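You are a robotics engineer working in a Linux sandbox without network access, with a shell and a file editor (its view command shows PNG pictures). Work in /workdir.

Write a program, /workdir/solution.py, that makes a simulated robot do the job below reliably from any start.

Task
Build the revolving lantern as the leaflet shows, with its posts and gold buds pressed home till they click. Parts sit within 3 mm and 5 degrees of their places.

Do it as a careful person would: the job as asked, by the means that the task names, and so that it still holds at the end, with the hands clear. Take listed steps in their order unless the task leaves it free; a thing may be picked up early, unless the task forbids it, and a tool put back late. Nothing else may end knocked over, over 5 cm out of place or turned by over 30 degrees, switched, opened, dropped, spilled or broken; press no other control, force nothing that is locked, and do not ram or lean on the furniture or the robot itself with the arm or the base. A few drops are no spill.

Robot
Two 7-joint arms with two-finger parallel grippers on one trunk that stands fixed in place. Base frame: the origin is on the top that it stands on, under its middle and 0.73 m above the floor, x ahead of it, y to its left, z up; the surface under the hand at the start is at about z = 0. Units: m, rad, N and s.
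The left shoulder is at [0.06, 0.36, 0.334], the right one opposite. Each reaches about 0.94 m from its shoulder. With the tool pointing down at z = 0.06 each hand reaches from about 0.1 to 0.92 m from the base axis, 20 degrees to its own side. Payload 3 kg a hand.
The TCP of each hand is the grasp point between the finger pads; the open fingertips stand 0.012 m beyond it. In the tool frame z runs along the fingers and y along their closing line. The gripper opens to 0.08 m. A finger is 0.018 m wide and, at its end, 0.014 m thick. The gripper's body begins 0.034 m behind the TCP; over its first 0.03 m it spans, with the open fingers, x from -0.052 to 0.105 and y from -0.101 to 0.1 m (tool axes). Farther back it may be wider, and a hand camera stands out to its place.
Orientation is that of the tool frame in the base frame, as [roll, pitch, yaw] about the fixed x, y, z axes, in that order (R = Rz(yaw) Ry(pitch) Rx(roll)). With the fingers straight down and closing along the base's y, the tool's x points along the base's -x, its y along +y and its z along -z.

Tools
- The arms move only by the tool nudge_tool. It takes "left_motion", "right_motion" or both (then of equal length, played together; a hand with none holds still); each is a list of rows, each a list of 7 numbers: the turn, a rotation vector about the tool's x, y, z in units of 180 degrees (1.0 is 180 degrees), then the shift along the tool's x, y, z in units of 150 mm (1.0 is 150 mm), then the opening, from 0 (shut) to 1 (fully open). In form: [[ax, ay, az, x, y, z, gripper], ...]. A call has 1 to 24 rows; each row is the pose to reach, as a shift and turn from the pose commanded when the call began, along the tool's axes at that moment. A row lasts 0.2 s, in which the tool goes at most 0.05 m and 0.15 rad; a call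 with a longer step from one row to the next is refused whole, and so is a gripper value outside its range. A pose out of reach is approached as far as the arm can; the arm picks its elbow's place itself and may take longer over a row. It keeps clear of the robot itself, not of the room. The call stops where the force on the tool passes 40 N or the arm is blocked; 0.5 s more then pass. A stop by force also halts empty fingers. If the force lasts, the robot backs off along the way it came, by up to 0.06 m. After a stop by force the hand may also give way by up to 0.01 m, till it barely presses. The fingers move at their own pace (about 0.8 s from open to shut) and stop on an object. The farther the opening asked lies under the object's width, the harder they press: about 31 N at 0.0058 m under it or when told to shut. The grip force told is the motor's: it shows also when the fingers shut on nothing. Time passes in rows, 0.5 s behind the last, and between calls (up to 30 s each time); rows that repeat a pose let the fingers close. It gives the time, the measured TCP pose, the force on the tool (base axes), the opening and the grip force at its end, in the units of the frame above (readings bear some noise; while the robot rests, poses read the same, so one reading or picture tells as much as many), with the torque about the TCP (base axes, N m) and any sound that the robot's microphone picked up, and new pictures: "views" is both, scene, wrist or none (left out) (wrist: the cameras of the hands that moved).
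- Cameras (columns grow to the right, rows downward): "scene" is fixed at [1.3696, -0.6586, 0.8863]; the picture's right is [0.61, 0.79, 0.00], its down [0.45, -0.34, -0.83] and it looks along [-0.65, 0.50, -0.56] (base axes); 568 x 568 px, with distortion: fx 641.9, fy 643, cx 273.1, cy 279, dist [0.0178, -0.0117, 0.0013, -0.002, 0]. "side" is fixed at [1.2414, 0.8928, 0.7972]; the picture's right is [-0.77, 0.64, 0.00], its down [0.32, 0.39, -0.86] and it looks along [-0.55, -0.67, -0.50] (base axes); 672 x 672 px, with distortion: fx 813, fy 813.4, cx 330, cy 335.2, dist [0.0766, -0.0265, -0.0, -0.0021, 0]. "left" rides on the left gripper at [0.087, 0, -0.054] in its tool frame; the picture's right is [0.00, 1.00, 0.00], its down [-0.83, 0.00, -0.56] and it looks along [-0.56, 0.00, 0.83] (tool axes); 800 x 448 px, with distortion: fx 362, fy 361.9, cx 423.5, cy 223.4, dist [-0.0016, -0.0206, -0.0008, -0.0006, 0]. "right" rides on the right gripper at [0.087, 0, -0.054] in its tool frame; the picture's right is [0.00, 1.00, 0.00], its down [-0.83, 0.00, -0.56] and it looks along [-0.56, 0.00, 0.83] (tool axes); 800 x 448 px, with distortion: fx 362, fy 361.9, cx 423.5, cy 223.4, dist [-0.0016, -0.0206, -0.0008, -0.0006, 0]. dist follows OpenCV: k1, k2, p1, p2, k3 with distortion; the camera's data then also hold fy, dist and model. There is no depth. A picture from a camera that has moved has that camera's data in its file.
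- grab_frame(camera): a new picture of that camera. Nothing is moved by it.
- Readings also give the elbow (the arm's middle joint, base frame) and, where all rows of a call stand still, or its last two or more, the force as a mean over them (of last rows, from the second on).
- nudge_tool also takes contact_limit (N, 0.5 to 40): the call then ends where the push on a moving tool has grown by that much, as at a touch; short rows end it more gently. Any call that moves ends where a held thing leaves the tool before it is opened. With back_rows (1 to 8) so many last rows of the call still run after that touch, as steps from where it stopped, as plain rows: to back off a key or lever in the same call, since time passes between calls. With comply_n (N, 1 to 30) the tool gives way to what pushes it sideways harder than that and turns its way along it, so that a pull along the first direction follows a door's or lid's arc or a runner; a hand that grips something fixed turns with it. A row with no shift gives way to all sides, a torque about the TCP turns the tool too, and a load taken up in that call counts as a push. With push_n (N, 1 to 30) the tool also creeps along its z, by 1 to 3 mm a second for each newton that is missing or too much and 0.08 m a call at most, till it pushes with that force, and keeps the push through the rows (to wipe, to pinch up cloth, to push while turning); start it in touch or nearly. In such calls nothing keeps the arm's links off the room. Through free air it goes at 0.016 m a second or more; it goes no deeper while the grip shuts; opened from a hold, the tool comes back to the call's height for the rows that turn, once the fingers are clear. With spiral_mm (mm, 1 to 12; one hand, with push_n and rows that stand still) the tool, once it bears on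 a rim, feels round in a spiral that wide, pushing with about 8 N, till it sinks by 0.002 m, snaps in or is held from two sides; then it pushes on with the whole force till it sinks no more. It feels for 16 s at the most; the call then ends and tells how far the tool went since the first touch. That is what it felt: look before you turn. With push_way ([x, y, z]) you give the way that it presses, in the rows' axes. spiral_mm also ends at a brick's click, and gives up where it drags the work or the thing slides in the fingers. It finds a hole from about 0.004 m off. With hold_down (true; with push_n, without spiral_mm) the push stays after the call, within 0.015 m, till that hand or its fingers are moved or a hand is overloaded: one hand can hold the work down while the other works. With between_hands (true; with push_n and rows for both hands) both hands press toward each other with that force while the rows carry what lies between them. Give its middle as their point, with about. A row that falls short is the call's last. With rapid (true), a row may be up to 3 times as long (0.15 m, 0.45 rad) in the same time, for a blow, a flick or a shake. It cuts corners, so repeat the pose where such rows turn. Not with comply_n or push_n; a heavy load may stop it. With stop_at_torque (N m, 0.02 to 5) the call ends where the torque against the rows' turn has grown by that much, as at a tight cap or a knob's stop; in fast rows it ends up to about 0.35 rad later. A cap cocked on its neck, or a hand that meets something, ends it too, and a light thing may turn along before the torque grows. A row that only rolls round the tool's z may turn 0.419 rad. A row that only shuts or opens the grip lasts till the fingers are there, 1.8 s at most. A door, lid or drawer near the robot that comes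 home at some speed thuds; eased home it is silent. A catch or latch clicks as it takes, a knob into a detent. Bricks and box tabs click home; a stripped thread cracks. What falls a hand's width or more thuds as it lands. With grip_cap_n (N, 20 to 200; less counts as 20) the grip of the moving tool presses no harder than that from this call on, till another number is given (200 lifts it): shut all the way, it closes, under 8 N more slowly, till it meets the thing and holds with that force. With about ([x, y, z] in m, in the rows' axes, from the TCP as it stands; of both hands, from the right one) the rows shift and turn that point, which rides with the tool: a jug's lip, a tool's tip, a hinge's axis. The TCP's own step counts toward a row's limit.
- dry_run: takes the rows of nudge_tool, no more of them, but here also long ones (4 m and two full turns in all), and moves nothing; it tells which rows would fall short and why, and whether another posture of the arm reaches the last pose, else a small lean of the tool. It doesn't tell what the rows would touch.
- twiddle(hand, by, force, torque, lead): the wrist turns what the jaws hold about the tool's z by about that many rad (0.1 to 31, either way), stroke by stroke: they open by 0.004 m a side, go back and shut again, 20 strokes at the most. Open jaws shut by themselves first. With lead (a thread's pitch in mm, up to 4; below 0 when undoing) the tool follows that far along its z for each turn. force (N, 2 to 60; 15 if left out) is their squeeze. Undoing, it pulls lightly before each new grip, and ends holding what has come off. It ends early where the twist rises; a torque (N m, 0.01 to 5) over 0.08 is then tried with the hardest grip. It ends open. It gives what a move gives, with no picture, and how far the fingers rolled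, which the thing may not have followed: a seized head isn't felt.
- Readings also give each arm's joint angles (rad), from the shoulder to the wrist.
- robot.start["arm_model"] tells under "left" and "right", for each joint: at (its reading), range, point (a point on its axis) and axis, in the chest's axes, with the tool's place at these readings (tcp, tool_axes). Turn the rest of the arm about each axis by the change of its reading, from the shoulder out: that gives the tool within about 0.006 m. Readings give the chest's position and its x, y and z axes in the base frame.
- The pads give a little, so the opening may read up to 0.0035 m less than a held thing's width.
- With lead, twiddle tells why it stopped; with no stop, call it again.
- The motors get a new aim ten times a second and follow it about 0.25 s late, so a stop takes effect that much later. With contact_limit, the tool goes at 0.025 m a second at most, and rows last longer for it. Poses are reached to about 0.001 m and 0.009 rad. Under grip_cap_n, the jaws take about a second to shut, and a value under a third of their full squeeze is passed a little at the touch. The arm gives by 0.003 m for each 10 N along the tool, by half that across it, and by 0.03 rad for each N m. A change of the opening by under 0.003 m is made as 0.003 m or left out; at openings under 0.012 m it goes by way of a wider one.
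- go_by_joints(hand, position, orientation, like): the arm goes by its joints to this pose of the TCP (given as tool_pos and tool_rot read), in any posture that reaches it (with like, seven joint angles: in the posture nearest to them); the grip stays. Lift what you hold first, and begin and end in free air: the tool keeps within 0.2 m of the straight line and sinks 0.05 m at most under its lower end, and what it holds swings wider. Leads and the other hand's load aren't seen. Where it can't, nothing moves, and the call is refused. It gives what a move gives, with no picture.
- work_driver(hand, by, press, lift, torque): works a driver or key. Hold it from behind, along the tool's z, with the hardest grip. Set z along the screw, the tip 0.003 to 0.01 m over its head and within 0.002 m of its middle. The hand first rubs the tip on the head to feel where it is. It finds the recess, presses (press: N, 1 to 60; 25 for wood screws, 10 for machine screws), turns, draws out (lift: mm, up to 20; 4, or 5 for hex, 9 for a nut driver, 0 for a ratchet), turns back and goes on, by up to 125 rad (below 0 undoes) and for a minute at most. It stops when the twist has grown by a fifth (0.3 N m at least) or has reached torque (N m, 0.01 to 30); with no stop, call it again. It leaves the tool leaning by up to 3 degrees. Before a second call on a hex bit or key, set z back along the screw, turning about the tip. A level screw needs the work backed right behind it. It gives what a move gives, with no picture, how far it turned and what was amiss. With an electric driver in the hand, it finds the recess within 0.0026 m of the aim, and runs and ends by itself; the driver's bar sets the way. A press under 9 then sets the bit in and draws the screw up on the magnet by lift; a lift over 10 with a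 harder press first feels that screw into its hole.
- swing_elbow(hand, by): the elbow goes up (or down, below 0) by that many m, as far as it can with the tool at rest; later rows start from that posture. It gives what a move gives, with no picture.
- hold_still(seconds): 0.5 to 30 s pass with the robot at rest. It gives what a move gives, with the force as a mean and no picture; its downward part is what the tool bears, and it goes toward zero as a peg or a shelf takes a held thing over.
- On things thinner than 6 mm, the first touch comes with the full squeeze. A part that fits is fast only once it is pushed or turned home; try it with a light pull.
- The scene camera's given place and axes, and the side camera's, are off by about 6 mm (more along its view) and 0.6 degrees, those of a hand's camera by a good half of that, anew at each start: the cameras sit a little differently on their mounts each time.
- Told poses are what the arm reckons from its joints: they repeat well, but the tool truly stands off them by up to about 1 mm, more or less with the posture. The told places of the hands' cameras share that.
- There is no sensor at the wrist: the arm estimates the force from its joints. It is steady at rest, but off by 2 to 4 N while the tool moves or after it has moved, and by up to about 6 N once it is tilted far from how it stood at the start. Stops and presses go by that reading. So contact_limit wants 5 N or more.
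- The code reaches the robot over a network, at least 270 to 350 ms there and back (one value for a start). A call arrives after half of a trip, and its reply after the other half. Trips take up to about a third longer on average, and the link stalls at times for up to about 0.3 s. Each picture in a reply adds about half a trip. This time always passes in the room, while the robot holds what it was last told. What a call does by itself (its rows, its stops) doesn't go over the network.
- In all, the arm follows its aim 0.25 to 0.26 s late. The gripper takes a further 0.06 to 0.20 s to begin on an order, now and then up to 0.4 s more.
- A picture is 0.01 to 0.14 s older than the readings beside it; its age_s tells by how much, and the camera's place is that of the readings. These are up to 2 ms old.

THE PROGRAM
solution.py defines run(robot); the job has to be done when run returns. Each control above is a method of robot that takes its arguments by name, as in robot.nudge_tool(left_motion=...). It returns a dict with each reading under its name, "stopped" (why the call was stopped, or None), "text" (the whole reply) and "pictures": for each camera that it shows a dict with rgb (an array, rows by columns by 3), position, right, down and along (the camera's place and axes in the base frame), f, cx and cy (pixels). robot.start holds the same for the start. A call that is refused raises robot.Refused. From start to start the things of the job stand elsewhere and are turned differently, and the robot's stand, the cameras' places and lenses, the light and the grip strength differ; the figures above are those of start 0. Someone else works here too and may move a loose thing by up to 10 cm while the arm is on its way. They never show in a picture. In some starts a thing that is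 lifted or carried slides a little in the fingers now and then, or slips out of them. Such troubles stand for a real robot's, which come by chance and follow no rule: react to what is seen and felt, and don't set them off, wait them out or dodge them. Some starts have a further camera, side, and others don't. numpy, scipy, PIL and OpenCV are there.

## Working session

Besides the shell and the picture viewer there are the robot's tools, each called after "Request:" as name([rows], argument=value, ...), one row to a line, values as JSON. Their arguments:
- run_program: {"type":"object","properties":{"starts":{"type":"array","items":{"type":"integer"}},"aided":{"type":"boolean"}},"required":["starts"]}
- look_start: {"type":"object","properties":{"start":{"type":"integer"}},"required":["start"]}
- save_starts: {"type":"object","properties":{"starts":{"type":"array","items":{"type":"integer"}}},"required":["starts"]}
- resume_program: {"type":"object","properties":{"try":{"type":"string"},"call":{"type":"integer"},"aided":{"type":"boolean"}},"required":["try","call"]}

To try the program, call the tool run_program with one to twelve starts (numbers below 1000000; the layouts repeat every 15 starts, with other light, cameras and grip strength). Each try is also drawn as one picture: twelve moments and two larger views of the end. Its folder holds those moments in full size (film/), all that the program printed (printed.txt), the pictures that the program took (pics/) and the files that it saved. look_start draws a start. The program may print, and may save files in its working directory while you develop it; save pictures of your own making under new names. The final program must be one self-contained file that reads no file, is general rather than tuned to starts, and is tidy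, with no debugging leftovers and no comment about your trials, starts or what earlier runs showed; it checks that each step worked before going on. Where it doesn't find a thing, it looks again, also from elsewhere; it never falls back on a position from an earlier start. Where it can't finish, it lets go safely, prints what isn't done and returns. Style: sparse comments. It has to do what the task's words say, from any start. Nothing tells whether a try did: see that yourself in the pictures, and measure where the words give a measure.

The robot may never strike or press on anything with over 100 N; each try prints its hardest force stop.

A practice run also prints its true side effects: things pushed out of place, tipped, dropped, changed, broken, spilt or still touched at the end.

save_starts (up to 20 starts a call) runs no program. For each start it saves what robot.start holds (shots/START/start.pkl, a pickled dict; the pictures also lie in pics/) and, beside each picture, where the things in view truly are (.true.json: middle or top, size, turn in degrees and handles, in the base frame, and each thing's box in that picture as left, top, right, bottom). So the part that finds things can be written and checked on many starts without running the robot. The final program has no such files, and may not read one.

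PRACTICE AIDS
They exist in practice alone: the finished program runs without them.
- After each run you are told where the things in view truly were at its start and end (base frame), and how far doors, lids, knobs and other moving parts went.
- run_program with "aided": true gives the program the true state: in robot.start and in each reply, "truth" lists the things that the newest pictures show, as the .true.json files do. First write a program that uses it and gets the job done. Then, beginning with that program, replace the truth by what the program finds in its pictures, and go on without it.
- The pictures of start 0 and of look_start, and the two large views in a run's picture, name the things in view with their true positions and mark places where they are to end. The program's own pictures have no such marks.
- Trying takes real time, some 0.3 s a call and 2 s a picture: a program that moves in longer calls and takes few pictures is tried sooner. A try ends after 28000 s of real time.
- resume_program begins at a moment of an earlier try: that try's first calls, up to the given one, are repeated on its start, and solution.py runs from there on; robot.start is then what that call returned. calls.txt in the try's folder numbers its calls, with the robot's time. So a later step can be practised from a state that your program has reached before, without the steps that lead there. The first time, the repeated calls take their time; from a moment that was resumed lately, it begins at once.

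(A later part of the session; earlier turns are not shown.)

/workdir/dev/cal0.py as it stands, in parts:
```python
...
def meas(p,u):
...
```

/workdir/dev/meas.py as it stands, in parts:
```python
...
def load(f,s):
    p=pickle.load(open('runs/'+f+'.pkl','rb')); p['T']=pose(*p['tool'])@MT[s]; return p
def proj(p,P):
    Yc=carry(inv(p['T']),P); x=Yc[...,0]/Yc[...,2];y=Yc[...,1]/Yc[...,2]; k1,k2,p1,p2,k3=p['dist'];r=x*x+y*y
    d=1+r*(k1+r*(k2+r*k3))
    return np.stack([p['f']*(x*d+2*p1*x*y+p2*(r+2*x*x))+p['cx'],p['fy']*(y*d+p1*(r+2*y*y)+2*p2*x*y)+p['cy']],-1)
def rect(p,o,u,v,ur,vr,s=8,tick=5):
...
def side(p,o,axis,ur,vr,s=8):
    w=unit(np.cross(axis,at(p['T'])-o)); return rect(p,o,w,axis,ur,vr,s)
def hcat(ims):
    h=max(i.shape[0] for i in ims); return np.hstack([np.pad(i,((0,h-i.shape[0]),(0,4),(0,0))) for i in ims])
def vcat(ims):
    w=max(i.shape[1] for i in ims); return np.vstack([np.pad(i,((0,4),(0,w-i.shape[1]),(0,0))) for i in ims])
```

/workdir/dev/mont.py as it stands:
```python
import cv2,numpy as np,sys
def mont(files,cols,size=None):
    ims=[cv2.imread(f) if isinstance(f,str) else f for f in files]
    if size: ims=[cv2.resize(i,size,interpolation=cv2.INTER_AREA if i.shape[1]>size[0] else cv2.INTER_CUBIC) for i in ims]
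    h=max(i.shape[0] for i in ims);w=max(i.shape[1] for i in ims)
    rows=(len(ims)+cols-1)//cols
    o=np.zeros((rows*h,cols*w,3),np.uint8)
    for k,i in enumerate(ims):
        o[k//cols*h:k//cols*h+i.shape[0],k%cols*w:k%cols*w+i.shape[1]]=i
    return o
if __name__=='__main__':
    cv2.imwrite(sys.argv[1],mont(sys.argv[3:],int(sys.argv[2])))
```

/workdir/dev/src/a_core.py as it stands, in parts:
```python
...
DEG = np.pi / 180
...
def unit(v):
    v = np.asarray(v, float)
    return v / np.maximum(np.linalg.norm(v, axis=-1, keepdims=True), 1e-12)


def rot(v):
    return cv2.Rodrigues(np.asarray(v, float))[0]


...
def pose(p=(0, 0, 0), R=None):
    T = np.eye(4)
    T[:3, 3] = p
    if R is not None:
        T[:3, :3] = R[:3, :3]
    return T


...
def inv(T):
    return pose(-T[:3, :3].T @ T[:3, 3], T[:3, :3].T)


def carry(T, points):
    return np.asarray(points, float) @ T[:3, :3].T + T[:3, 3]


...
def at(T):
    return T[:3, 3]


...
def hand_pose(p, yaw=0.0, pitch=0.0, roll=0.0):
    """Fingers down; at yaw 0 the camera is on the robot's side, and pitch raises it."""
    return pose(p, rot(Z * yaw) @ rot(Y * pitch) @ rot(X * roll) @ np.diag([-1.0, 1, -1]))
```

View /workdir/dev/a.png

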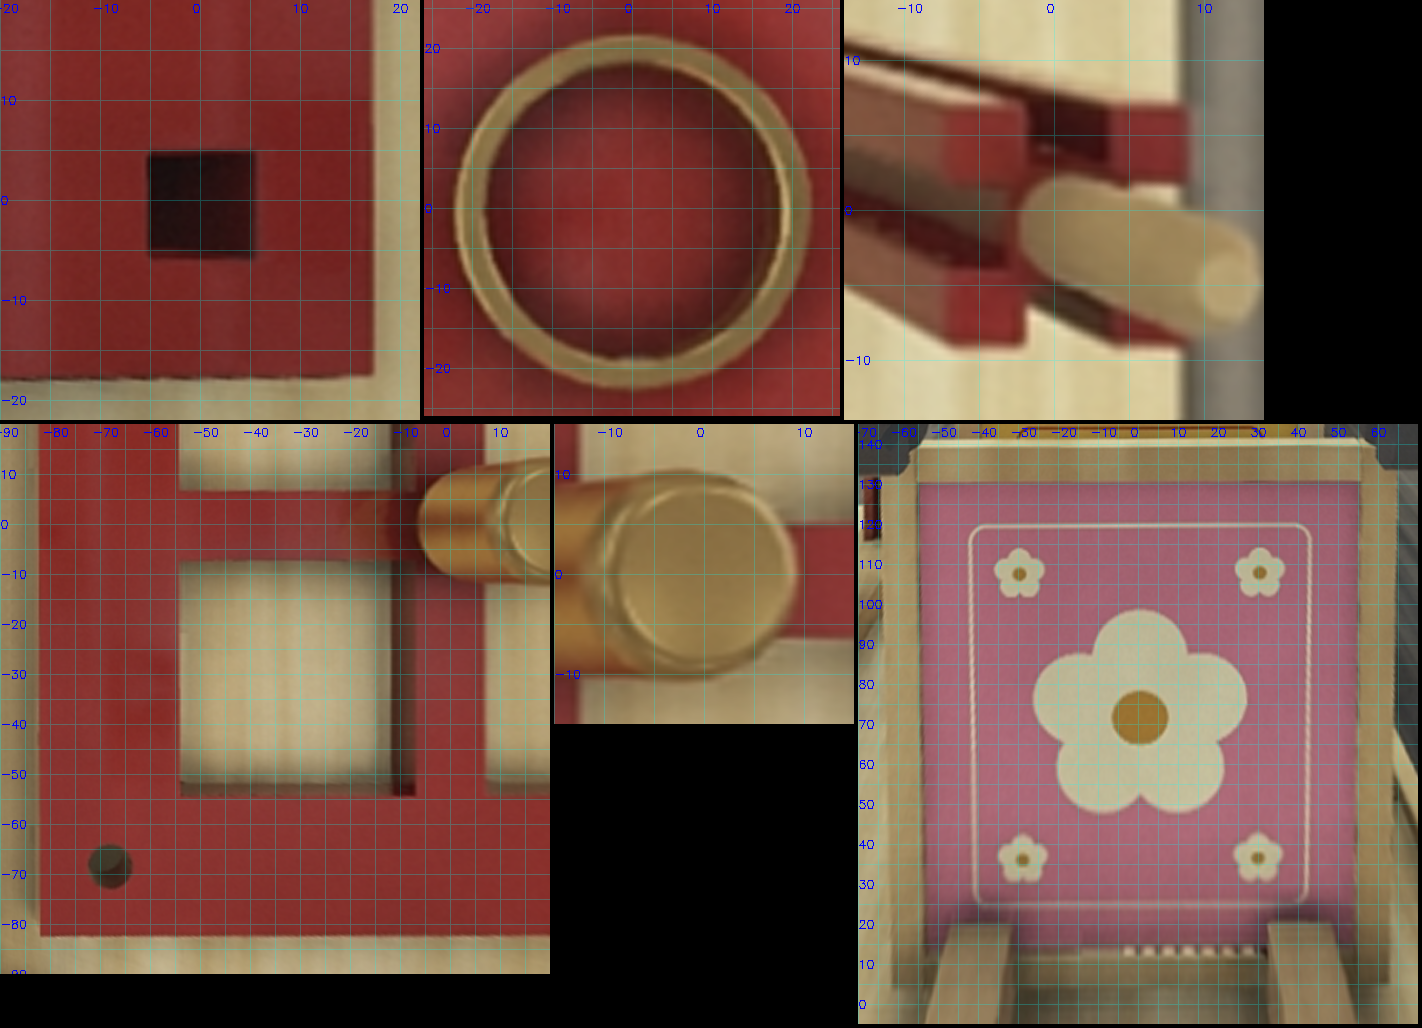

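```bash
cd /workdir; cat > dev/m2.py <<'E'
from meas import *
d='004_start1/'
a=side(load(d+'post1','r'),np.array([.613,-.076,.012]),Z,(-25,25),(-25,120),5)
a2=side(load(d+'drum1','l'),np.array([.613,-.076,.012]),Z,(-25,25),(-25,120),5)
b=side(load(d+'drum1','l'),np.array([.454,.211,.012]),Z,(-55,55),(-25,120),5)
ax=rot(Z*(29-90)*DEG)@X
c=side(load(d+'bud0','l'),np.array([.574,.301,.023])-ax*.015,ax,(-15,15),(-5,35),12)
c2=side(load(d+'bud2','l'),np.array([.574,.301,.023])-ax*.015,ax,(-15,15),(-5,35),12)
e=side(load(d+'post1','r'),np.array([.55,-.155,.168]),Z,(-12,12),(-5,35),12)
p=load('006_start1/held0','r'); T=pose(*p['tool'])
f=rect(p,at(T)+[-.005,0,-.147],Y,Z,(-12,12),(-8,32),12)
cv2.imwrite('dev/a.png',vcat([hcat([a,a2,b]),hcat([c,c2,e,f])]))
E
python3 dev/m2.py
```

```text
(no output)
```

View /workdir/dev/a.png

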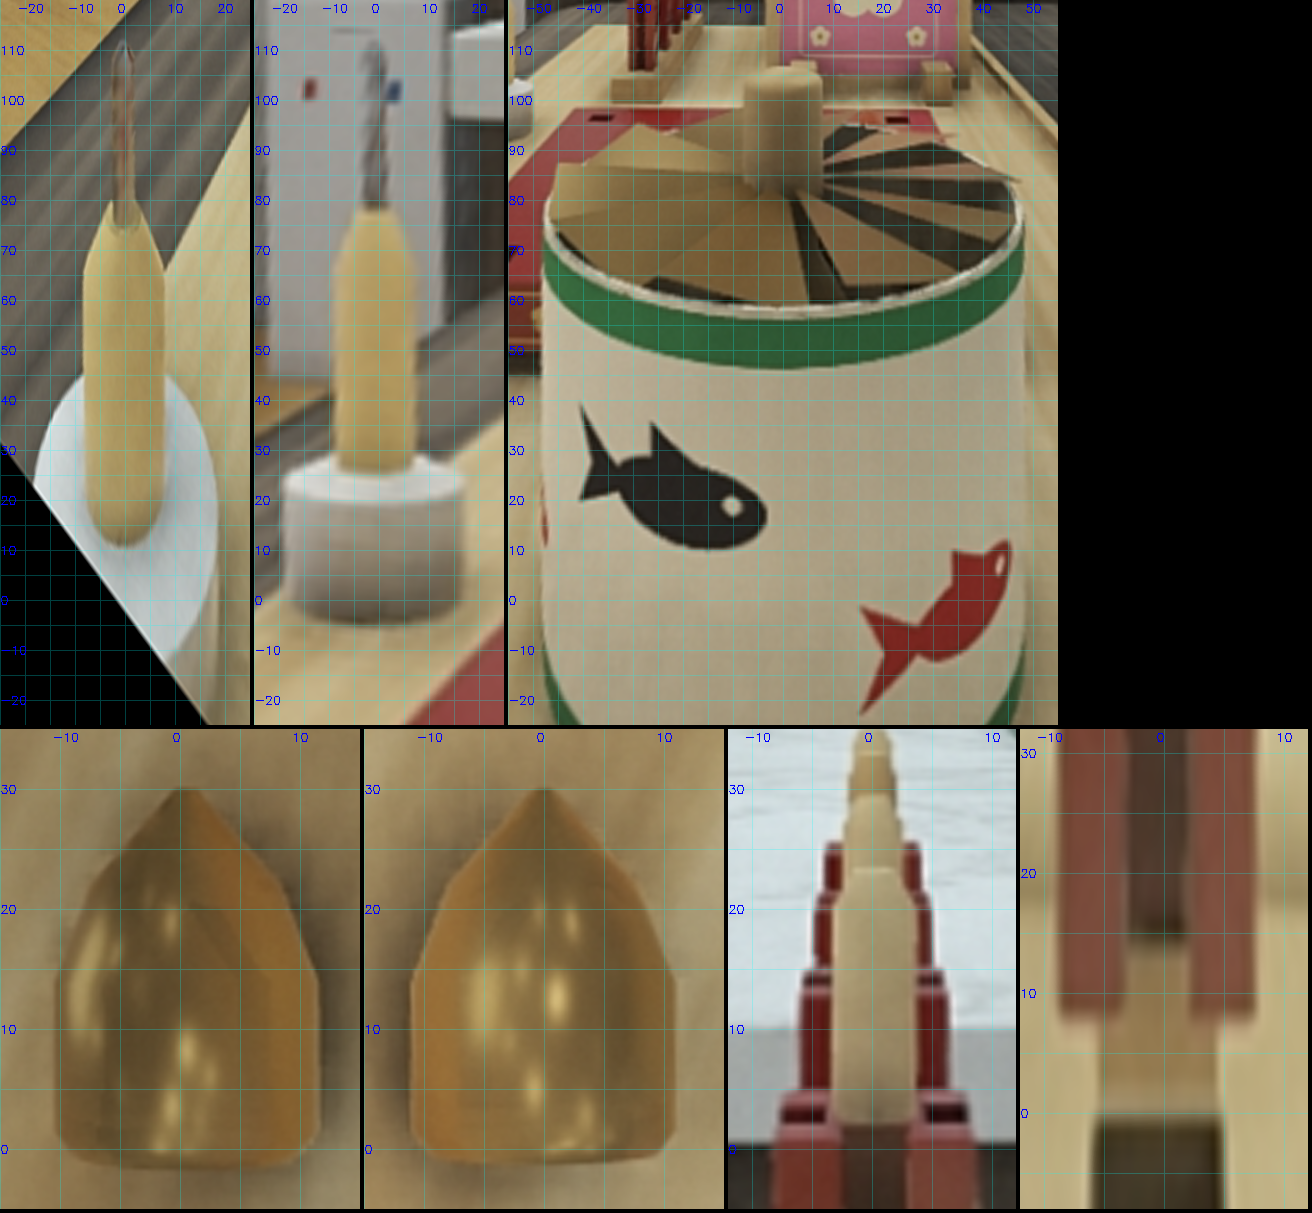

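```bash
cd /workdir
cat > dev/src/b_kin.py <<'E'


# ---------------------------------------------------------------- arm model

def box(x, y, z):
    """Centre and half sizes from three ranges in mm; a single number means plus and minus."""
    spans = np.array([(-r, r) if np.isscalar(r) else r for r in (x, y, z)]) / 1000
    return np.array([spans.mean(1), (spans[:, 1] - spans[:, 0]) / 2])


def box_corners(boxes):
    signs = np.array(list(itertools.product((-1, 1), repeat=3)))
    return (boxes[:, None, 0] + boxes[:, None, 1] * signs).reshape(-1, 3)


def box_distance(boxes, points):
    if not len(points):
        return np.inf
    d = np.abs(points[:, None] - boxes[:, 0]) - boxes[:, 1]
    return (np.linalg.norm(np.maximum(d, 0), axis=2) + np.minimum(d.max(2), 0)).min()


HAND_BOXES = np.array([
    box(21, 102, (-64, -34)), box(32, 102, (-126, -64)),
    box((-52, -20), 22, (-82, -34)), box((68, 106), 22, (-78, -34)), box((30, 85), 12, (-128, -70)),
    box(46, 46, (-160, -100)), box((-90, -40), 40, (-158, -102))])


def finger_boxes(opening):
    w = opening * 500
    return np.array([box(half, sorted((s * w, s * (w + thick))), z) for s in (-1, 1)
                     for half, thick, z in ((9, 14, (0, 12)), (9, 18, (-12, 0)), (11, 26, (-34, -12)))])


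class Kinematics:
    """Forward and inverse kinematics of one arm, for many postures at once."""

    def __init__(self, model, chest):
        self.ref = np.array(model['at'])
        self.low, self.high = np.array(model['range']).T
        self.points = carry(chest, model['point'])
        self.axes = unit(model['axis']) @ chest[:3, :3].T
        self.tool = chest @ pose(model['tcp'], Rotation.from_matrix(np.array(model['tool_axes']).T).as_matrix())
        self.cross = np.array([np.cross(np.eye(3), a) for a in self.axes])

    def forward(self, q):
        """Tool poses, joint points and joint axes."""
        q = np.atleast_2d(q) - self.ref
        T = np.tile(np.eye(4), (len(q), 1, 1))
        points, axes = [], []
        for p, a, K, angle in zip(self.points, self.axes, self.cross, q.T[:, :, None, None]):
            points.append(T[:, :3, :3] @ p + T[:, :3, 3])
            axes.append(T[:, :3, :3] @ a)
            R = np.eye(3) + np.sin(angle) * K + (1 - np.cos(angle)) * (K @ K)
            T[:, :3, 3] = points[-1] - T[:, :3, :3] @ R @ p
            T[:, :3, :3] = T[:, :3, :3] @ R
        return T @ self.tool, np.stack(points, 1), np.stack(axes, 1)

    def strain(self, q):
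        """Cost of a posture and its gradient: elbow up, wrist straight, away from the limits."""
        weight = np.array([0.0, 0.0, 0.5, 0.0, 0.05, 0.0, 0.02])
        off = q - (self.low + self.high) / 2
        over = np.sign(off) * np.maximum(np.abs(off) - (self.high - self.low) / 2 + 0.6, 0)
        return (weight * off ** 2 + 4 * over ** 2).sum(-1), 2 * weight * off + 8 * over

    def inverse(self, targets, seeds, relax=True, rounds=40):
        """Postures for the targets, and whether each one got there well inside the limits."""
        q = np.array(seeds, float)
        for k in range(rounds + 1):
            T, points, axes = self.forward(q)
            turn = Rotation.from_matrix(targets[:, :3, :3] @ T[:, :3, :3].transpose(0, 2, 1)).as_rotvec()
            error = np.c_[targets[:, :3, 3] - T[:, :3, 3], 0.3 * turn]
            if k == rounds:
                break
            J = np.concatenate([np.cross(axes, T[:, None, :3, 3] - points), 0.3 * axes], 2)
            solve = J @ np.linalg.inv(J.transpose(0, 2, 1) @ J + 2e-4 * np.eye(6))
            drift = -0.25 * self.strain(q)[1] * (relax and k < rounds - 6)
            step = drift + np.einsum('nij,nj->ni', solve, error - np.einsum('nij,ni->nj', J, drift))
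            step /= np.maximum(np.abs(step).max(1, keepdims=True) / 0.4, 1)
            q = np.clip(q + step, self.low + 0.05, self.high - 0.05)
        inside = (np.minimum(q - self.low, self.high - q) > 0.16).all(1) & (q[:, 3] > 0.6)
        return q, inside & (np.linalg.norm(error, axis=1) < 5e-4)

    def postures(self, target, near):
        """Postures that reach a pose, the best first."""
        wrists = [(0.0, -2.4), (0.0, -0.8), (0.0, 0.8), (1.4, -2.0), (-1.4, -2.0), (1.4, 0.4), (-1.4, 0.4)]
        reach = at(target) - self.points[0]
        swing = np.arctan2(reach[1], reach[0]) * np.sign(self.axes[0, 2])
        seeds = [near] + [[swing, 0.2, 0.0, 2.1, roll, 1.0, twist] for roll, twist in wrists]
        q, good = self.inverse(np.tile(target, (len(seeds), 1, 1)), seeds)
        q = q[good & (np.abs(q[:, 2]) < 1.3) & (np.abs(q[:, 0] - swing) < 1.4)]
        q = q[np.argsort(self.strain(q)[0] + 0.03 * ((q - near) ** 2).sum(1))]
        return [p for k, p in enumerate(q) if all(np.abs(p - other).max() > 0.3 for other in q[:k])]

    def balls(self, q):
        """Balls round the wrist and forearm: centres (n, k, 3) and radii (k)."""
        T, points, axes = self.forward(q)
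        elbow, wrist, along = points[:, 3], points[:, 5], T[:, :3, 2]
        centres = [T[:, :3, 3] - d * along for d in (0.175, 0.215)]
        centres += [wrist + s * axes[:, 5] for s in (-0.06, 0.0, 0.06)]
        centres += [wrist + s * (elbow - wrist) for s in (0.2, 0.4, 0.6, 0.8, 1.0)]
        return np.stack(centres, 1), np.array([52, 55, 62, 60, 62, 80, 78, 75, 75, 85]) / 1000
E
cat > dev/m3.py <<'E'
from meas import *
exec(open('dev/src/b_kin.py').read())
import time
ims=[]
for s,cam,side in ((8,'scene','right'),(4,'scene','left'),(5,'scene','right'),(1,'scene','right'),(9,'scene','left'),(3,'scene','right')):
    d=pickle.load(open(f'shots/{s}/start.pkl','rb')); p=d['pictures'][cam]; p['T']=pose(p['position'],np.array([p['right'],p['down'],p['along']]).T)
    K=Kinematics(d['arm_model'][side],pose(d['chest position'],np.array(d['chest axes']).T))
    q=np.array(d[side+'_joint angles']); T=K.forward(q)[0][0]
    c=proj(p,at(T)+[0,0,.13]); S=2
    im=cv2.resize(p['rgb'][:,:,::-1],None,fx=S,fy=S,interpolation=cv2.INTER_CUBIC)
    for b in np.r_[HAND_BOXES,finger_boxes(.08)]:
        uv=proj(p,carry(T,box_corners(b[None])))*S+S/2
        cv2.polylines(im,[cv2.convexHull(uv.astype(np.float32)).astype(int)],True,(0,0,255),1)
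    C,r=K.balls(q)
    for cc,rr in zip(C[0],r): cv2.circle(im,tuple((proj(p,cc)*S).astype(int)),int(rr*p['f']*S/np.linalg.norm(cc-at(p['T']))),(0,200,0),1)
    x,y=(c*S).astype(int); im=np.pad(im,((300,300),(300,300),(0,0))); ims.append(im[y:y+600,x+30:x+570])
t=time.time(); print(np.array(K.postures(hand_pose([.5,0,.2],1.0),q)),time.time()-t)
print(np.array(K.postures(hand_pose([.475,0,.2],-np.pi/2,np.pi/2),q)))
print(np.array(K.postures(hand_pose([.475,0,.2],np.pi/2,-np.pi/2),q)))
cv2.imwrite('dev/a.png',mont(ims,3))
E
python3 dev/m3.py
```

```text
[[ 0.684   0.2305  0.0012  2.1341 -0.0004  0.777  -0.3141]] 0.017502546310424805
[[0.3396 0.3501 0.0409 2.3884 1.9165 1.4132 0.373 ]]
[[ 0.3535  0.3494  0.027   2.3891  1.9189  1.417  -2.7672]]
```

View /workdir/dev/a.png

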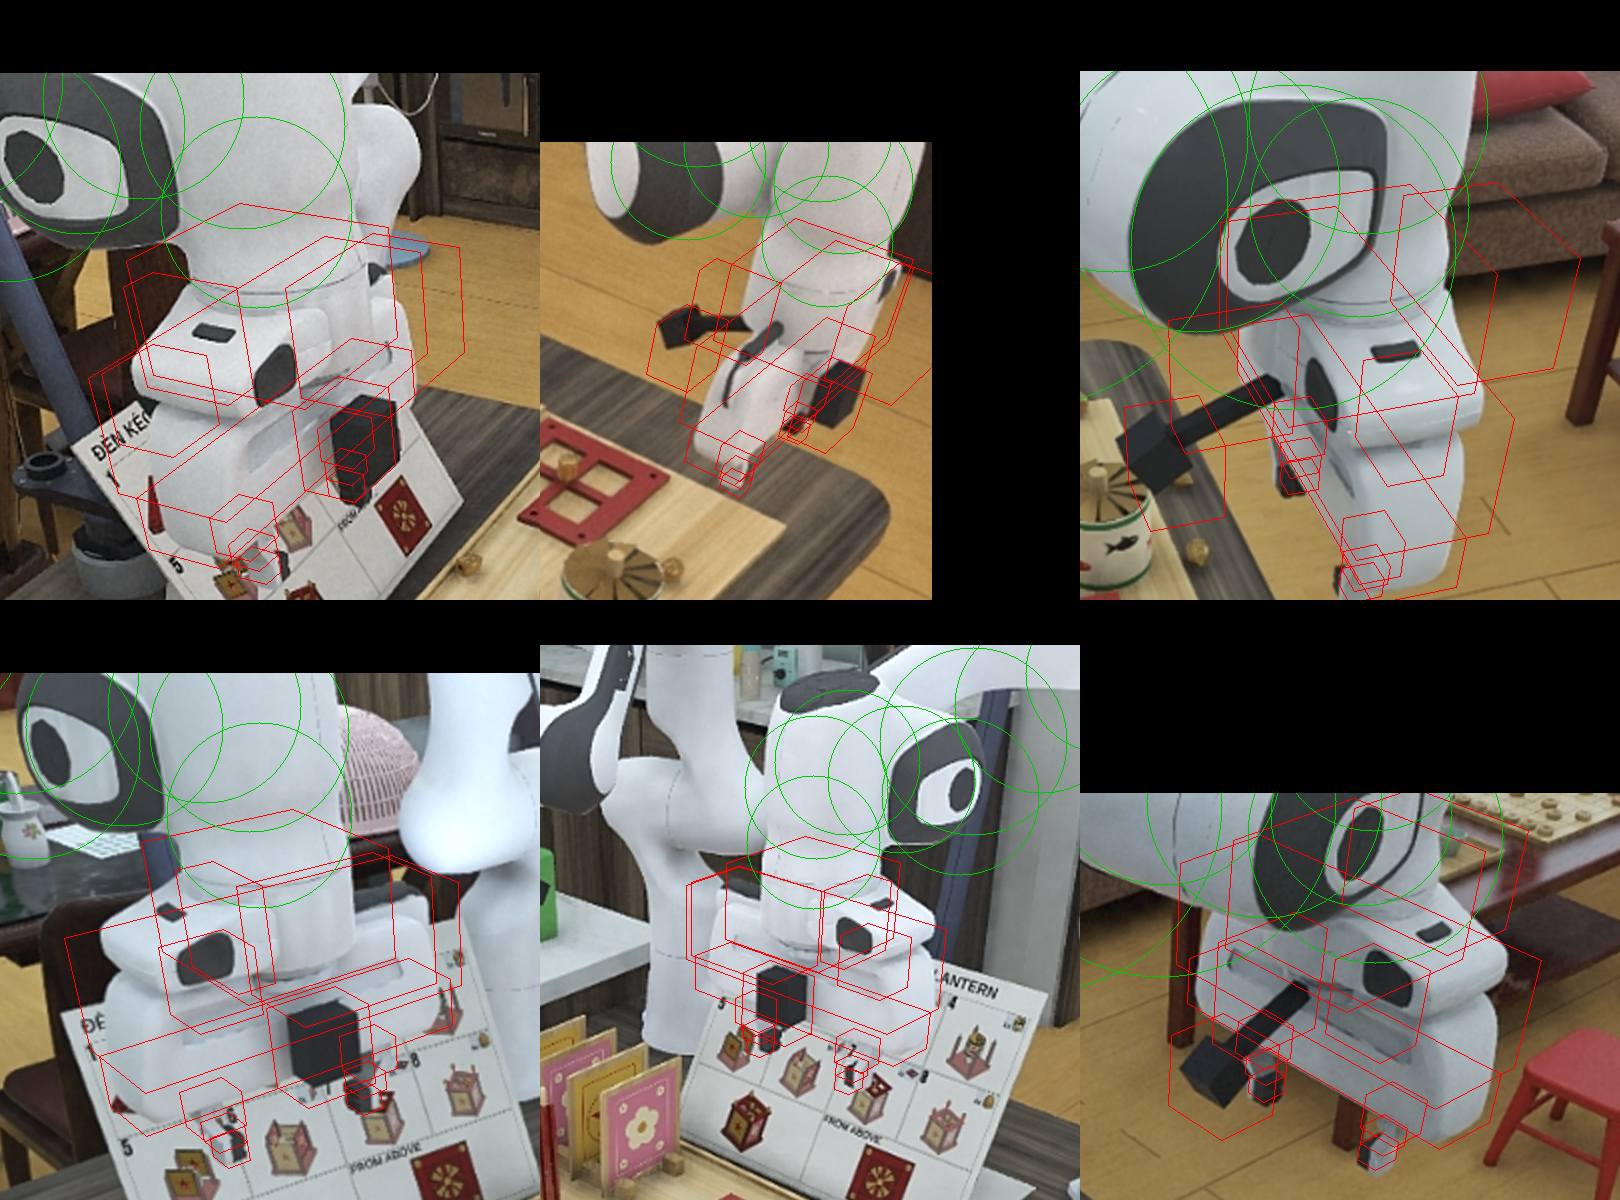

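```bash
cd /workdir; python3 - <<'E'
s=open('dev/src/b_kin.py').read()
s=s.replace("""    box((-52, -20), 22, (-82, -34)), box((68, 106), 22, (-78, -34)), box((30, 85), 12, (-128, -70)),
    box(46, 46, (-160, -100)), box((-90, -40), 40, (-158, -102))])""","""    box((-52, -20), 22, (-86, -36)), box((70, 106), 18, (-80, -36)), box((30, 85), 10, (-110, -65)),
    box(46, 46, (-165, -100)), box(42, 92, (-160, -110))])""")
s=s.replace("for s in (-0.06, 0.0, 0.06)]","for s in (-0.075, 0.0, 0.075)]")
open('dev/src/b_kin.py','w').write(s)
E
cat > dev/e5.py <<'E'
import pickle
def run(robot):
    st=robot.start; chest=pose(st['chest position'],np.array(st['chest axes']).T)
    K={s:Kinematics(st['arm_model'][s],chest) for s in ('left','right')}
    out=[]; last=[st]
    CAM=np.array([0.087,0,-0.054])
    def go(s,T):
        q=K[s].postures(T,np.array(last[0][s+'_joint angles']))[0]
        last[0]=robot.go_by_joints(hand=s,position=at(T).tolist(),orientation=Rotation.from_matrix(T[:3,:3]).as_euler('xyz').tolist(),like=q.tolist())
    def shot(s,T,tag):
        go(s,T); a=last[0]
        b=last[0]=robot.nudge_tool(**{s+'_motion':[[0,0,0,0,0,0,1]]},views='wrist')
        out.append(dict(side=s,tag=tag,cmd=T,pic=b['pictures'][s],pos0=a[s+'_tool_pos'],rot0=a[s+'_tool_rot'],pos=b[s+'_tool_pos'],rot=b[s+'_tool_rot'],q=b[s+'_joint angles'],clock=b['clock']))
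    def aim(tgt,z,yaw,pitch,roll):
        R=hand_pose((0,0,0),yaw*DEG,pitch*DEG,roll*DEG)[:3,:3]
        a=R@np.array([-0.5,0,0.866]); off=R@CAM
        return pose(np.array(tgt)-(z+off[2]-tgt[2])/-a[2]*a-off,R)
    b=[t for t in st['truth'] if t['name']=='pink screen'][0]['centre']; by=max(t['centre'][1] for t in st['truth'] if t['name']=='pink screen')+0.207
    b=[0.475,by,0.04]
    go('left',hand_pose([0.42,0.5,0.38]))
    for s,g in (('right',1),('left',-1)):
        for y in (-0.46,-0.26,-0.06): shot(s,hand_pose([0.51,g*y+0.04*(g<0),0.33],0,30*DEG),'survey')
        for z,yaw,pitch,roll in [(.26,0,5,0),(.26,45,10,20),(.25,90,30,-10),(.26,135,10,-20),(.25,180,25,0)]:
            shot(s,aim(b,z,g*yaw,pitch,g*roll),'cal')
        for y in (-0.2,-0.42): shot(s,hand_pose([0.41,g*y+0.08*(g<0),0.31],g*np.pi,25*DEG),'back')
        go(s,hand_pose([0.42,-g*0.48,0.38]))
    st2={k:v for k,v in st.items() if k!='pictures'}; st2['pictures']={s:st['pictures'][s] for s in ('left','right')}
    pickle.dump((st2,out),open('survey.pkl','wb'))
E
cat dev/src/a_core.py dev/src/b_kin.py dev/e5.py > solution.py
```

```text
(no output)
```

Request:
run_program(starts=[0,4], aided=true)

```text
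start 0: the program crashed; ended at 33 s after 19 calls; force stops 0; side effects: none; picture: runs/007_start0/film.png
truly, at the start (base frame, m): pivot lamp middle [0.437, -0.207, 0.068], turned 63.0 degrees; fish drum middle [0.659, 0.014, 0.061], turned 60.0 degrees; yellow screen middle [0.41, -0.417, 0.086], turned -180.0 degrees; yellow screen middle [0.41, -0.307, 0.086], turned -180.0 degrees; pink screen middle [0.41, -0.362, 0.086], turned -180.0 degrees; pink screen middle [0.41, -0.252, 0.086], turned -180.0 degrees; lantern top frame middle [0.517, 0.361, 0.029], turned -104.0 degrees; lantern post middle [0.55, -0.42, 0.102], turned 90.0 degrees; lantern post middle [0.55, -0.365, 0.102], turned 90.0 degrees; lantern post middle [0.55, -0.31, 0.102], turned 90.0 degrees; lantern post middle [0.55, -0.255, 0.102], turned 90.0 degrees; gold bud middle [0.472, 0.082, 0.023], turned -91.0 degrees; gold bud middle [0.51, 0.152, 0.023], turned -105.0 degrees; gold bud middle [0.425, 0.111, 0.023], turned 107.0 degrees; gold bud middle [0.651, 0.223, 0.011], turned -154.0 degrees; lime middle [0.42, -0.73, 0.111], turned 100.0 degrees
truly, at the end (base frame, m): pivot lamp middle [0.437, -0.207, 0.068], turned 63.0 degrees; fish drum middle [0.659, 0.014, 0.061], turned 60.0 degrees; yellow screen middle [0.41, -0.417, 0.086], turned -180.0 degrees; yellow screen middle [0.41, -0.307, 0.086], turned -180.0 degrees; pink screen middle [0.41, -0.362, 0.086], turned -180.0 degrees; pink screen middle [0.41, -0.252, 0.086], turned -180.0 degrees; lantern top frame middle [0.517, 0.361, 0.029], turned -104.0 degrees; lantern post middle [0.55, -0.42, 0.102], turned 90.0 degrees; lantern post middle [0.55, -0.365, 0.102], turned 90.0 degrees; lantern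 post middle [0.55, -0.31, 0.102], turned 90.0 degrees; lantern post middle [0.55, -0.255, 0.102], turned 90.0 degrees; gold bud middle [0.472, 0.082, 0.023], turned -91.0 degrees; gold bud middle [0.51, 0.152, 0.023], turned -105.0 degrees; gold bud middle [0.425, 0.111, 0.023], turned 107.0 degrees; gold bud middle [0.651, 0.223, 0.011], turned -154.0 degrees; lantern base middle [0.475, -0.045, 0.03], turned 90.0 degrees
Traceback (most recent call last):
  File "solution.py", line 218, in run
    for y in (-0.2,-0.42): shot(s,hand_pose([0.41,g*y+0.08*(g<0),0.31],g*np.pi,25*DEG),'back')
                           ~~~~^^^^^^^^^^^^^^^^^^^^^^^^^^^^^^^^^^^^^^^^^^^^^^^^^^^^^^^^^^^^^^^
  File "solution.py", line 204, in shot
    go(s,T); a=last[0]
    ~~^^^^^
  File "solution.py", line 201, in go
    q=K[s].postures(T,np.array(last[0][s+'_joint angles']))[0]
      ~~~~~~~~~~~~~~~~~~~~~~~~~~~~~~~~~~~~~~~~~~~~~~~~~~~~~^^^
IndexError: list index out of range

start 4: the program crashed; ended at 33 s after 19 calls; force stops 0; side effects: none; picture: runs/007_start4/film.png
truly, at the start (base frame, m): pivot lamp middle [0.505, -0.575, 0.012], turned 179.0 degrees; fish drum middle [0.583, 0.112, 0.065], turned -71.0 degrees; yellow screen middle [0.41, -0.417, 0.086], turned -180.0 degrees; yellow screen middle [0.41, -0.307, 0.086], turned -180.0 degrees; pink screen middle [0.41, -0.362, 0.086], turned -180.0 degrees; pink screen middle [0.41, -0.252, 0.086], turned -180.0 degrees; lantern top frame middle [0.42, 0.285, 0.029], turned 90.0 degrees; lantern post middle [0.55, -0.42, 0.102], turned 90.0 degrees; lantern post middle [0.55, -0.365, 0.102], turned 90.0 degrees; lantern post middle [0.55, -0.31, 0.102], turned 90.0 degrees; lantern post middle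 [0.55, -0.255, 0.102], turned 90.0 degrees; gold bud middle [0.649, -0.083, 0.011], turned 41.0 degrees; gold bud middle [0.478, 0.067, 0.023], turned -161.0 degrees; gold bud middle [0.586, 0.224, 0.023], turned -4.0 degrees; gold bud middle [0.42, 0.143, 0.023], turned -55.0 degrees; lantern base middle [0.475, -0.045, 0.03], turned 90.0 degrees
truly, at the end (base frame, m): pivot lamp middle [0.505, -0.575, 0.012], turned 179.0 degrees; fish drum middle [0.583, 0.112, 0.065], turned -71.0 degrees; yellow screen middle [0.41, -0.417, 0.086], turned -180.0 degrees; yellow screen middle [0.41, -0.307, 0.086], turned -180.0 degrees; pink screen middle [0.41, -0.362, 0.086], turned -180.0 degrees; pink screen middle [0.41, -0.252, 0.086], turned -180.0 degrees; lantern top frame middle [0.42, 0.285, 0.029], turned 90.0 degrees; lantern post middle [0.55, -0.42, 0.102], turned 90.0 degrees; lantern post middle [0.55, -0.365, 0.102], turned 90.0 degrees; lantern post middle [0.55, -0.31, 0.102], turned 90.0 degrees; lantern post middle [0.55, -0.255, 0.102], turned 90.0 degrees; gold bud middle [0.649, -0.083, 0.011], turned 41.0 degrees; gold bud middle [0.478, 0.067, 0.023], turned -161.0 degrees; gold bud middle [0.586, 0.224, 0.023], turned -4.0 degrees; gold bud middle [0.42, 0.143, 0.023], turned -55.0 degrees; lantern base middle [0.475, -0.045, 0.03], turned 90.0 degrees
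Traceback (most recent call last):
  File "solution.py", line 218, in run
    for y in (-0.2,-0.42): shot(s,hand_pose([0.41,g*y+0.08*(g<0),0.31],g*np.pi,25*DEG),'back')
                           ~~~~^^^^^^^^^^^^^^^^^^^^^^^^^^^^^^^^^^^^^^^^^^^^^^^^^^^^^^^^^^^^^^^
  File "solution.py", line 204, in shot
    go(s,T); a=last[0]
    ~~^^^^^
  File "solution.py", line 201, in go
    q=K[s].postures(T,np.array(last[0][s+'_joint angles']))[0]
      ~~~~~~~~~~~~~~~~~~~~~~~~~~~~~~~~~~~~~~~~~~~~~~~~~~~~~^^^
IndexError: list index out of range
```

```bash
cd /workdir; ls runs; df -h . | tail -1; python3 - <<'E'
import pickle,glob,sys,cv2
sys.path.insert(0,'dev'); from mont import mont
st,out=pickle.load(open(sorted(glob.glob('runs/*start4/survey.pkl'))[-1],'rb'))
cv2.imwrite('dev/a.png',mont([o['pic']['rgb'][:,:,::-1].copy() for o in out],4,(440,246)))
print([o['clock'] for o in out])
E
```

```text
002_start1
003_start1
004_start1
005_start1
006_start1
007_start0
007_start4
/dev/vda        252G  1.6G   80G   2% /Traceback (most recent call last):
  File "<stdin>", line 3, in <module>
IndexError: list index out of range
```

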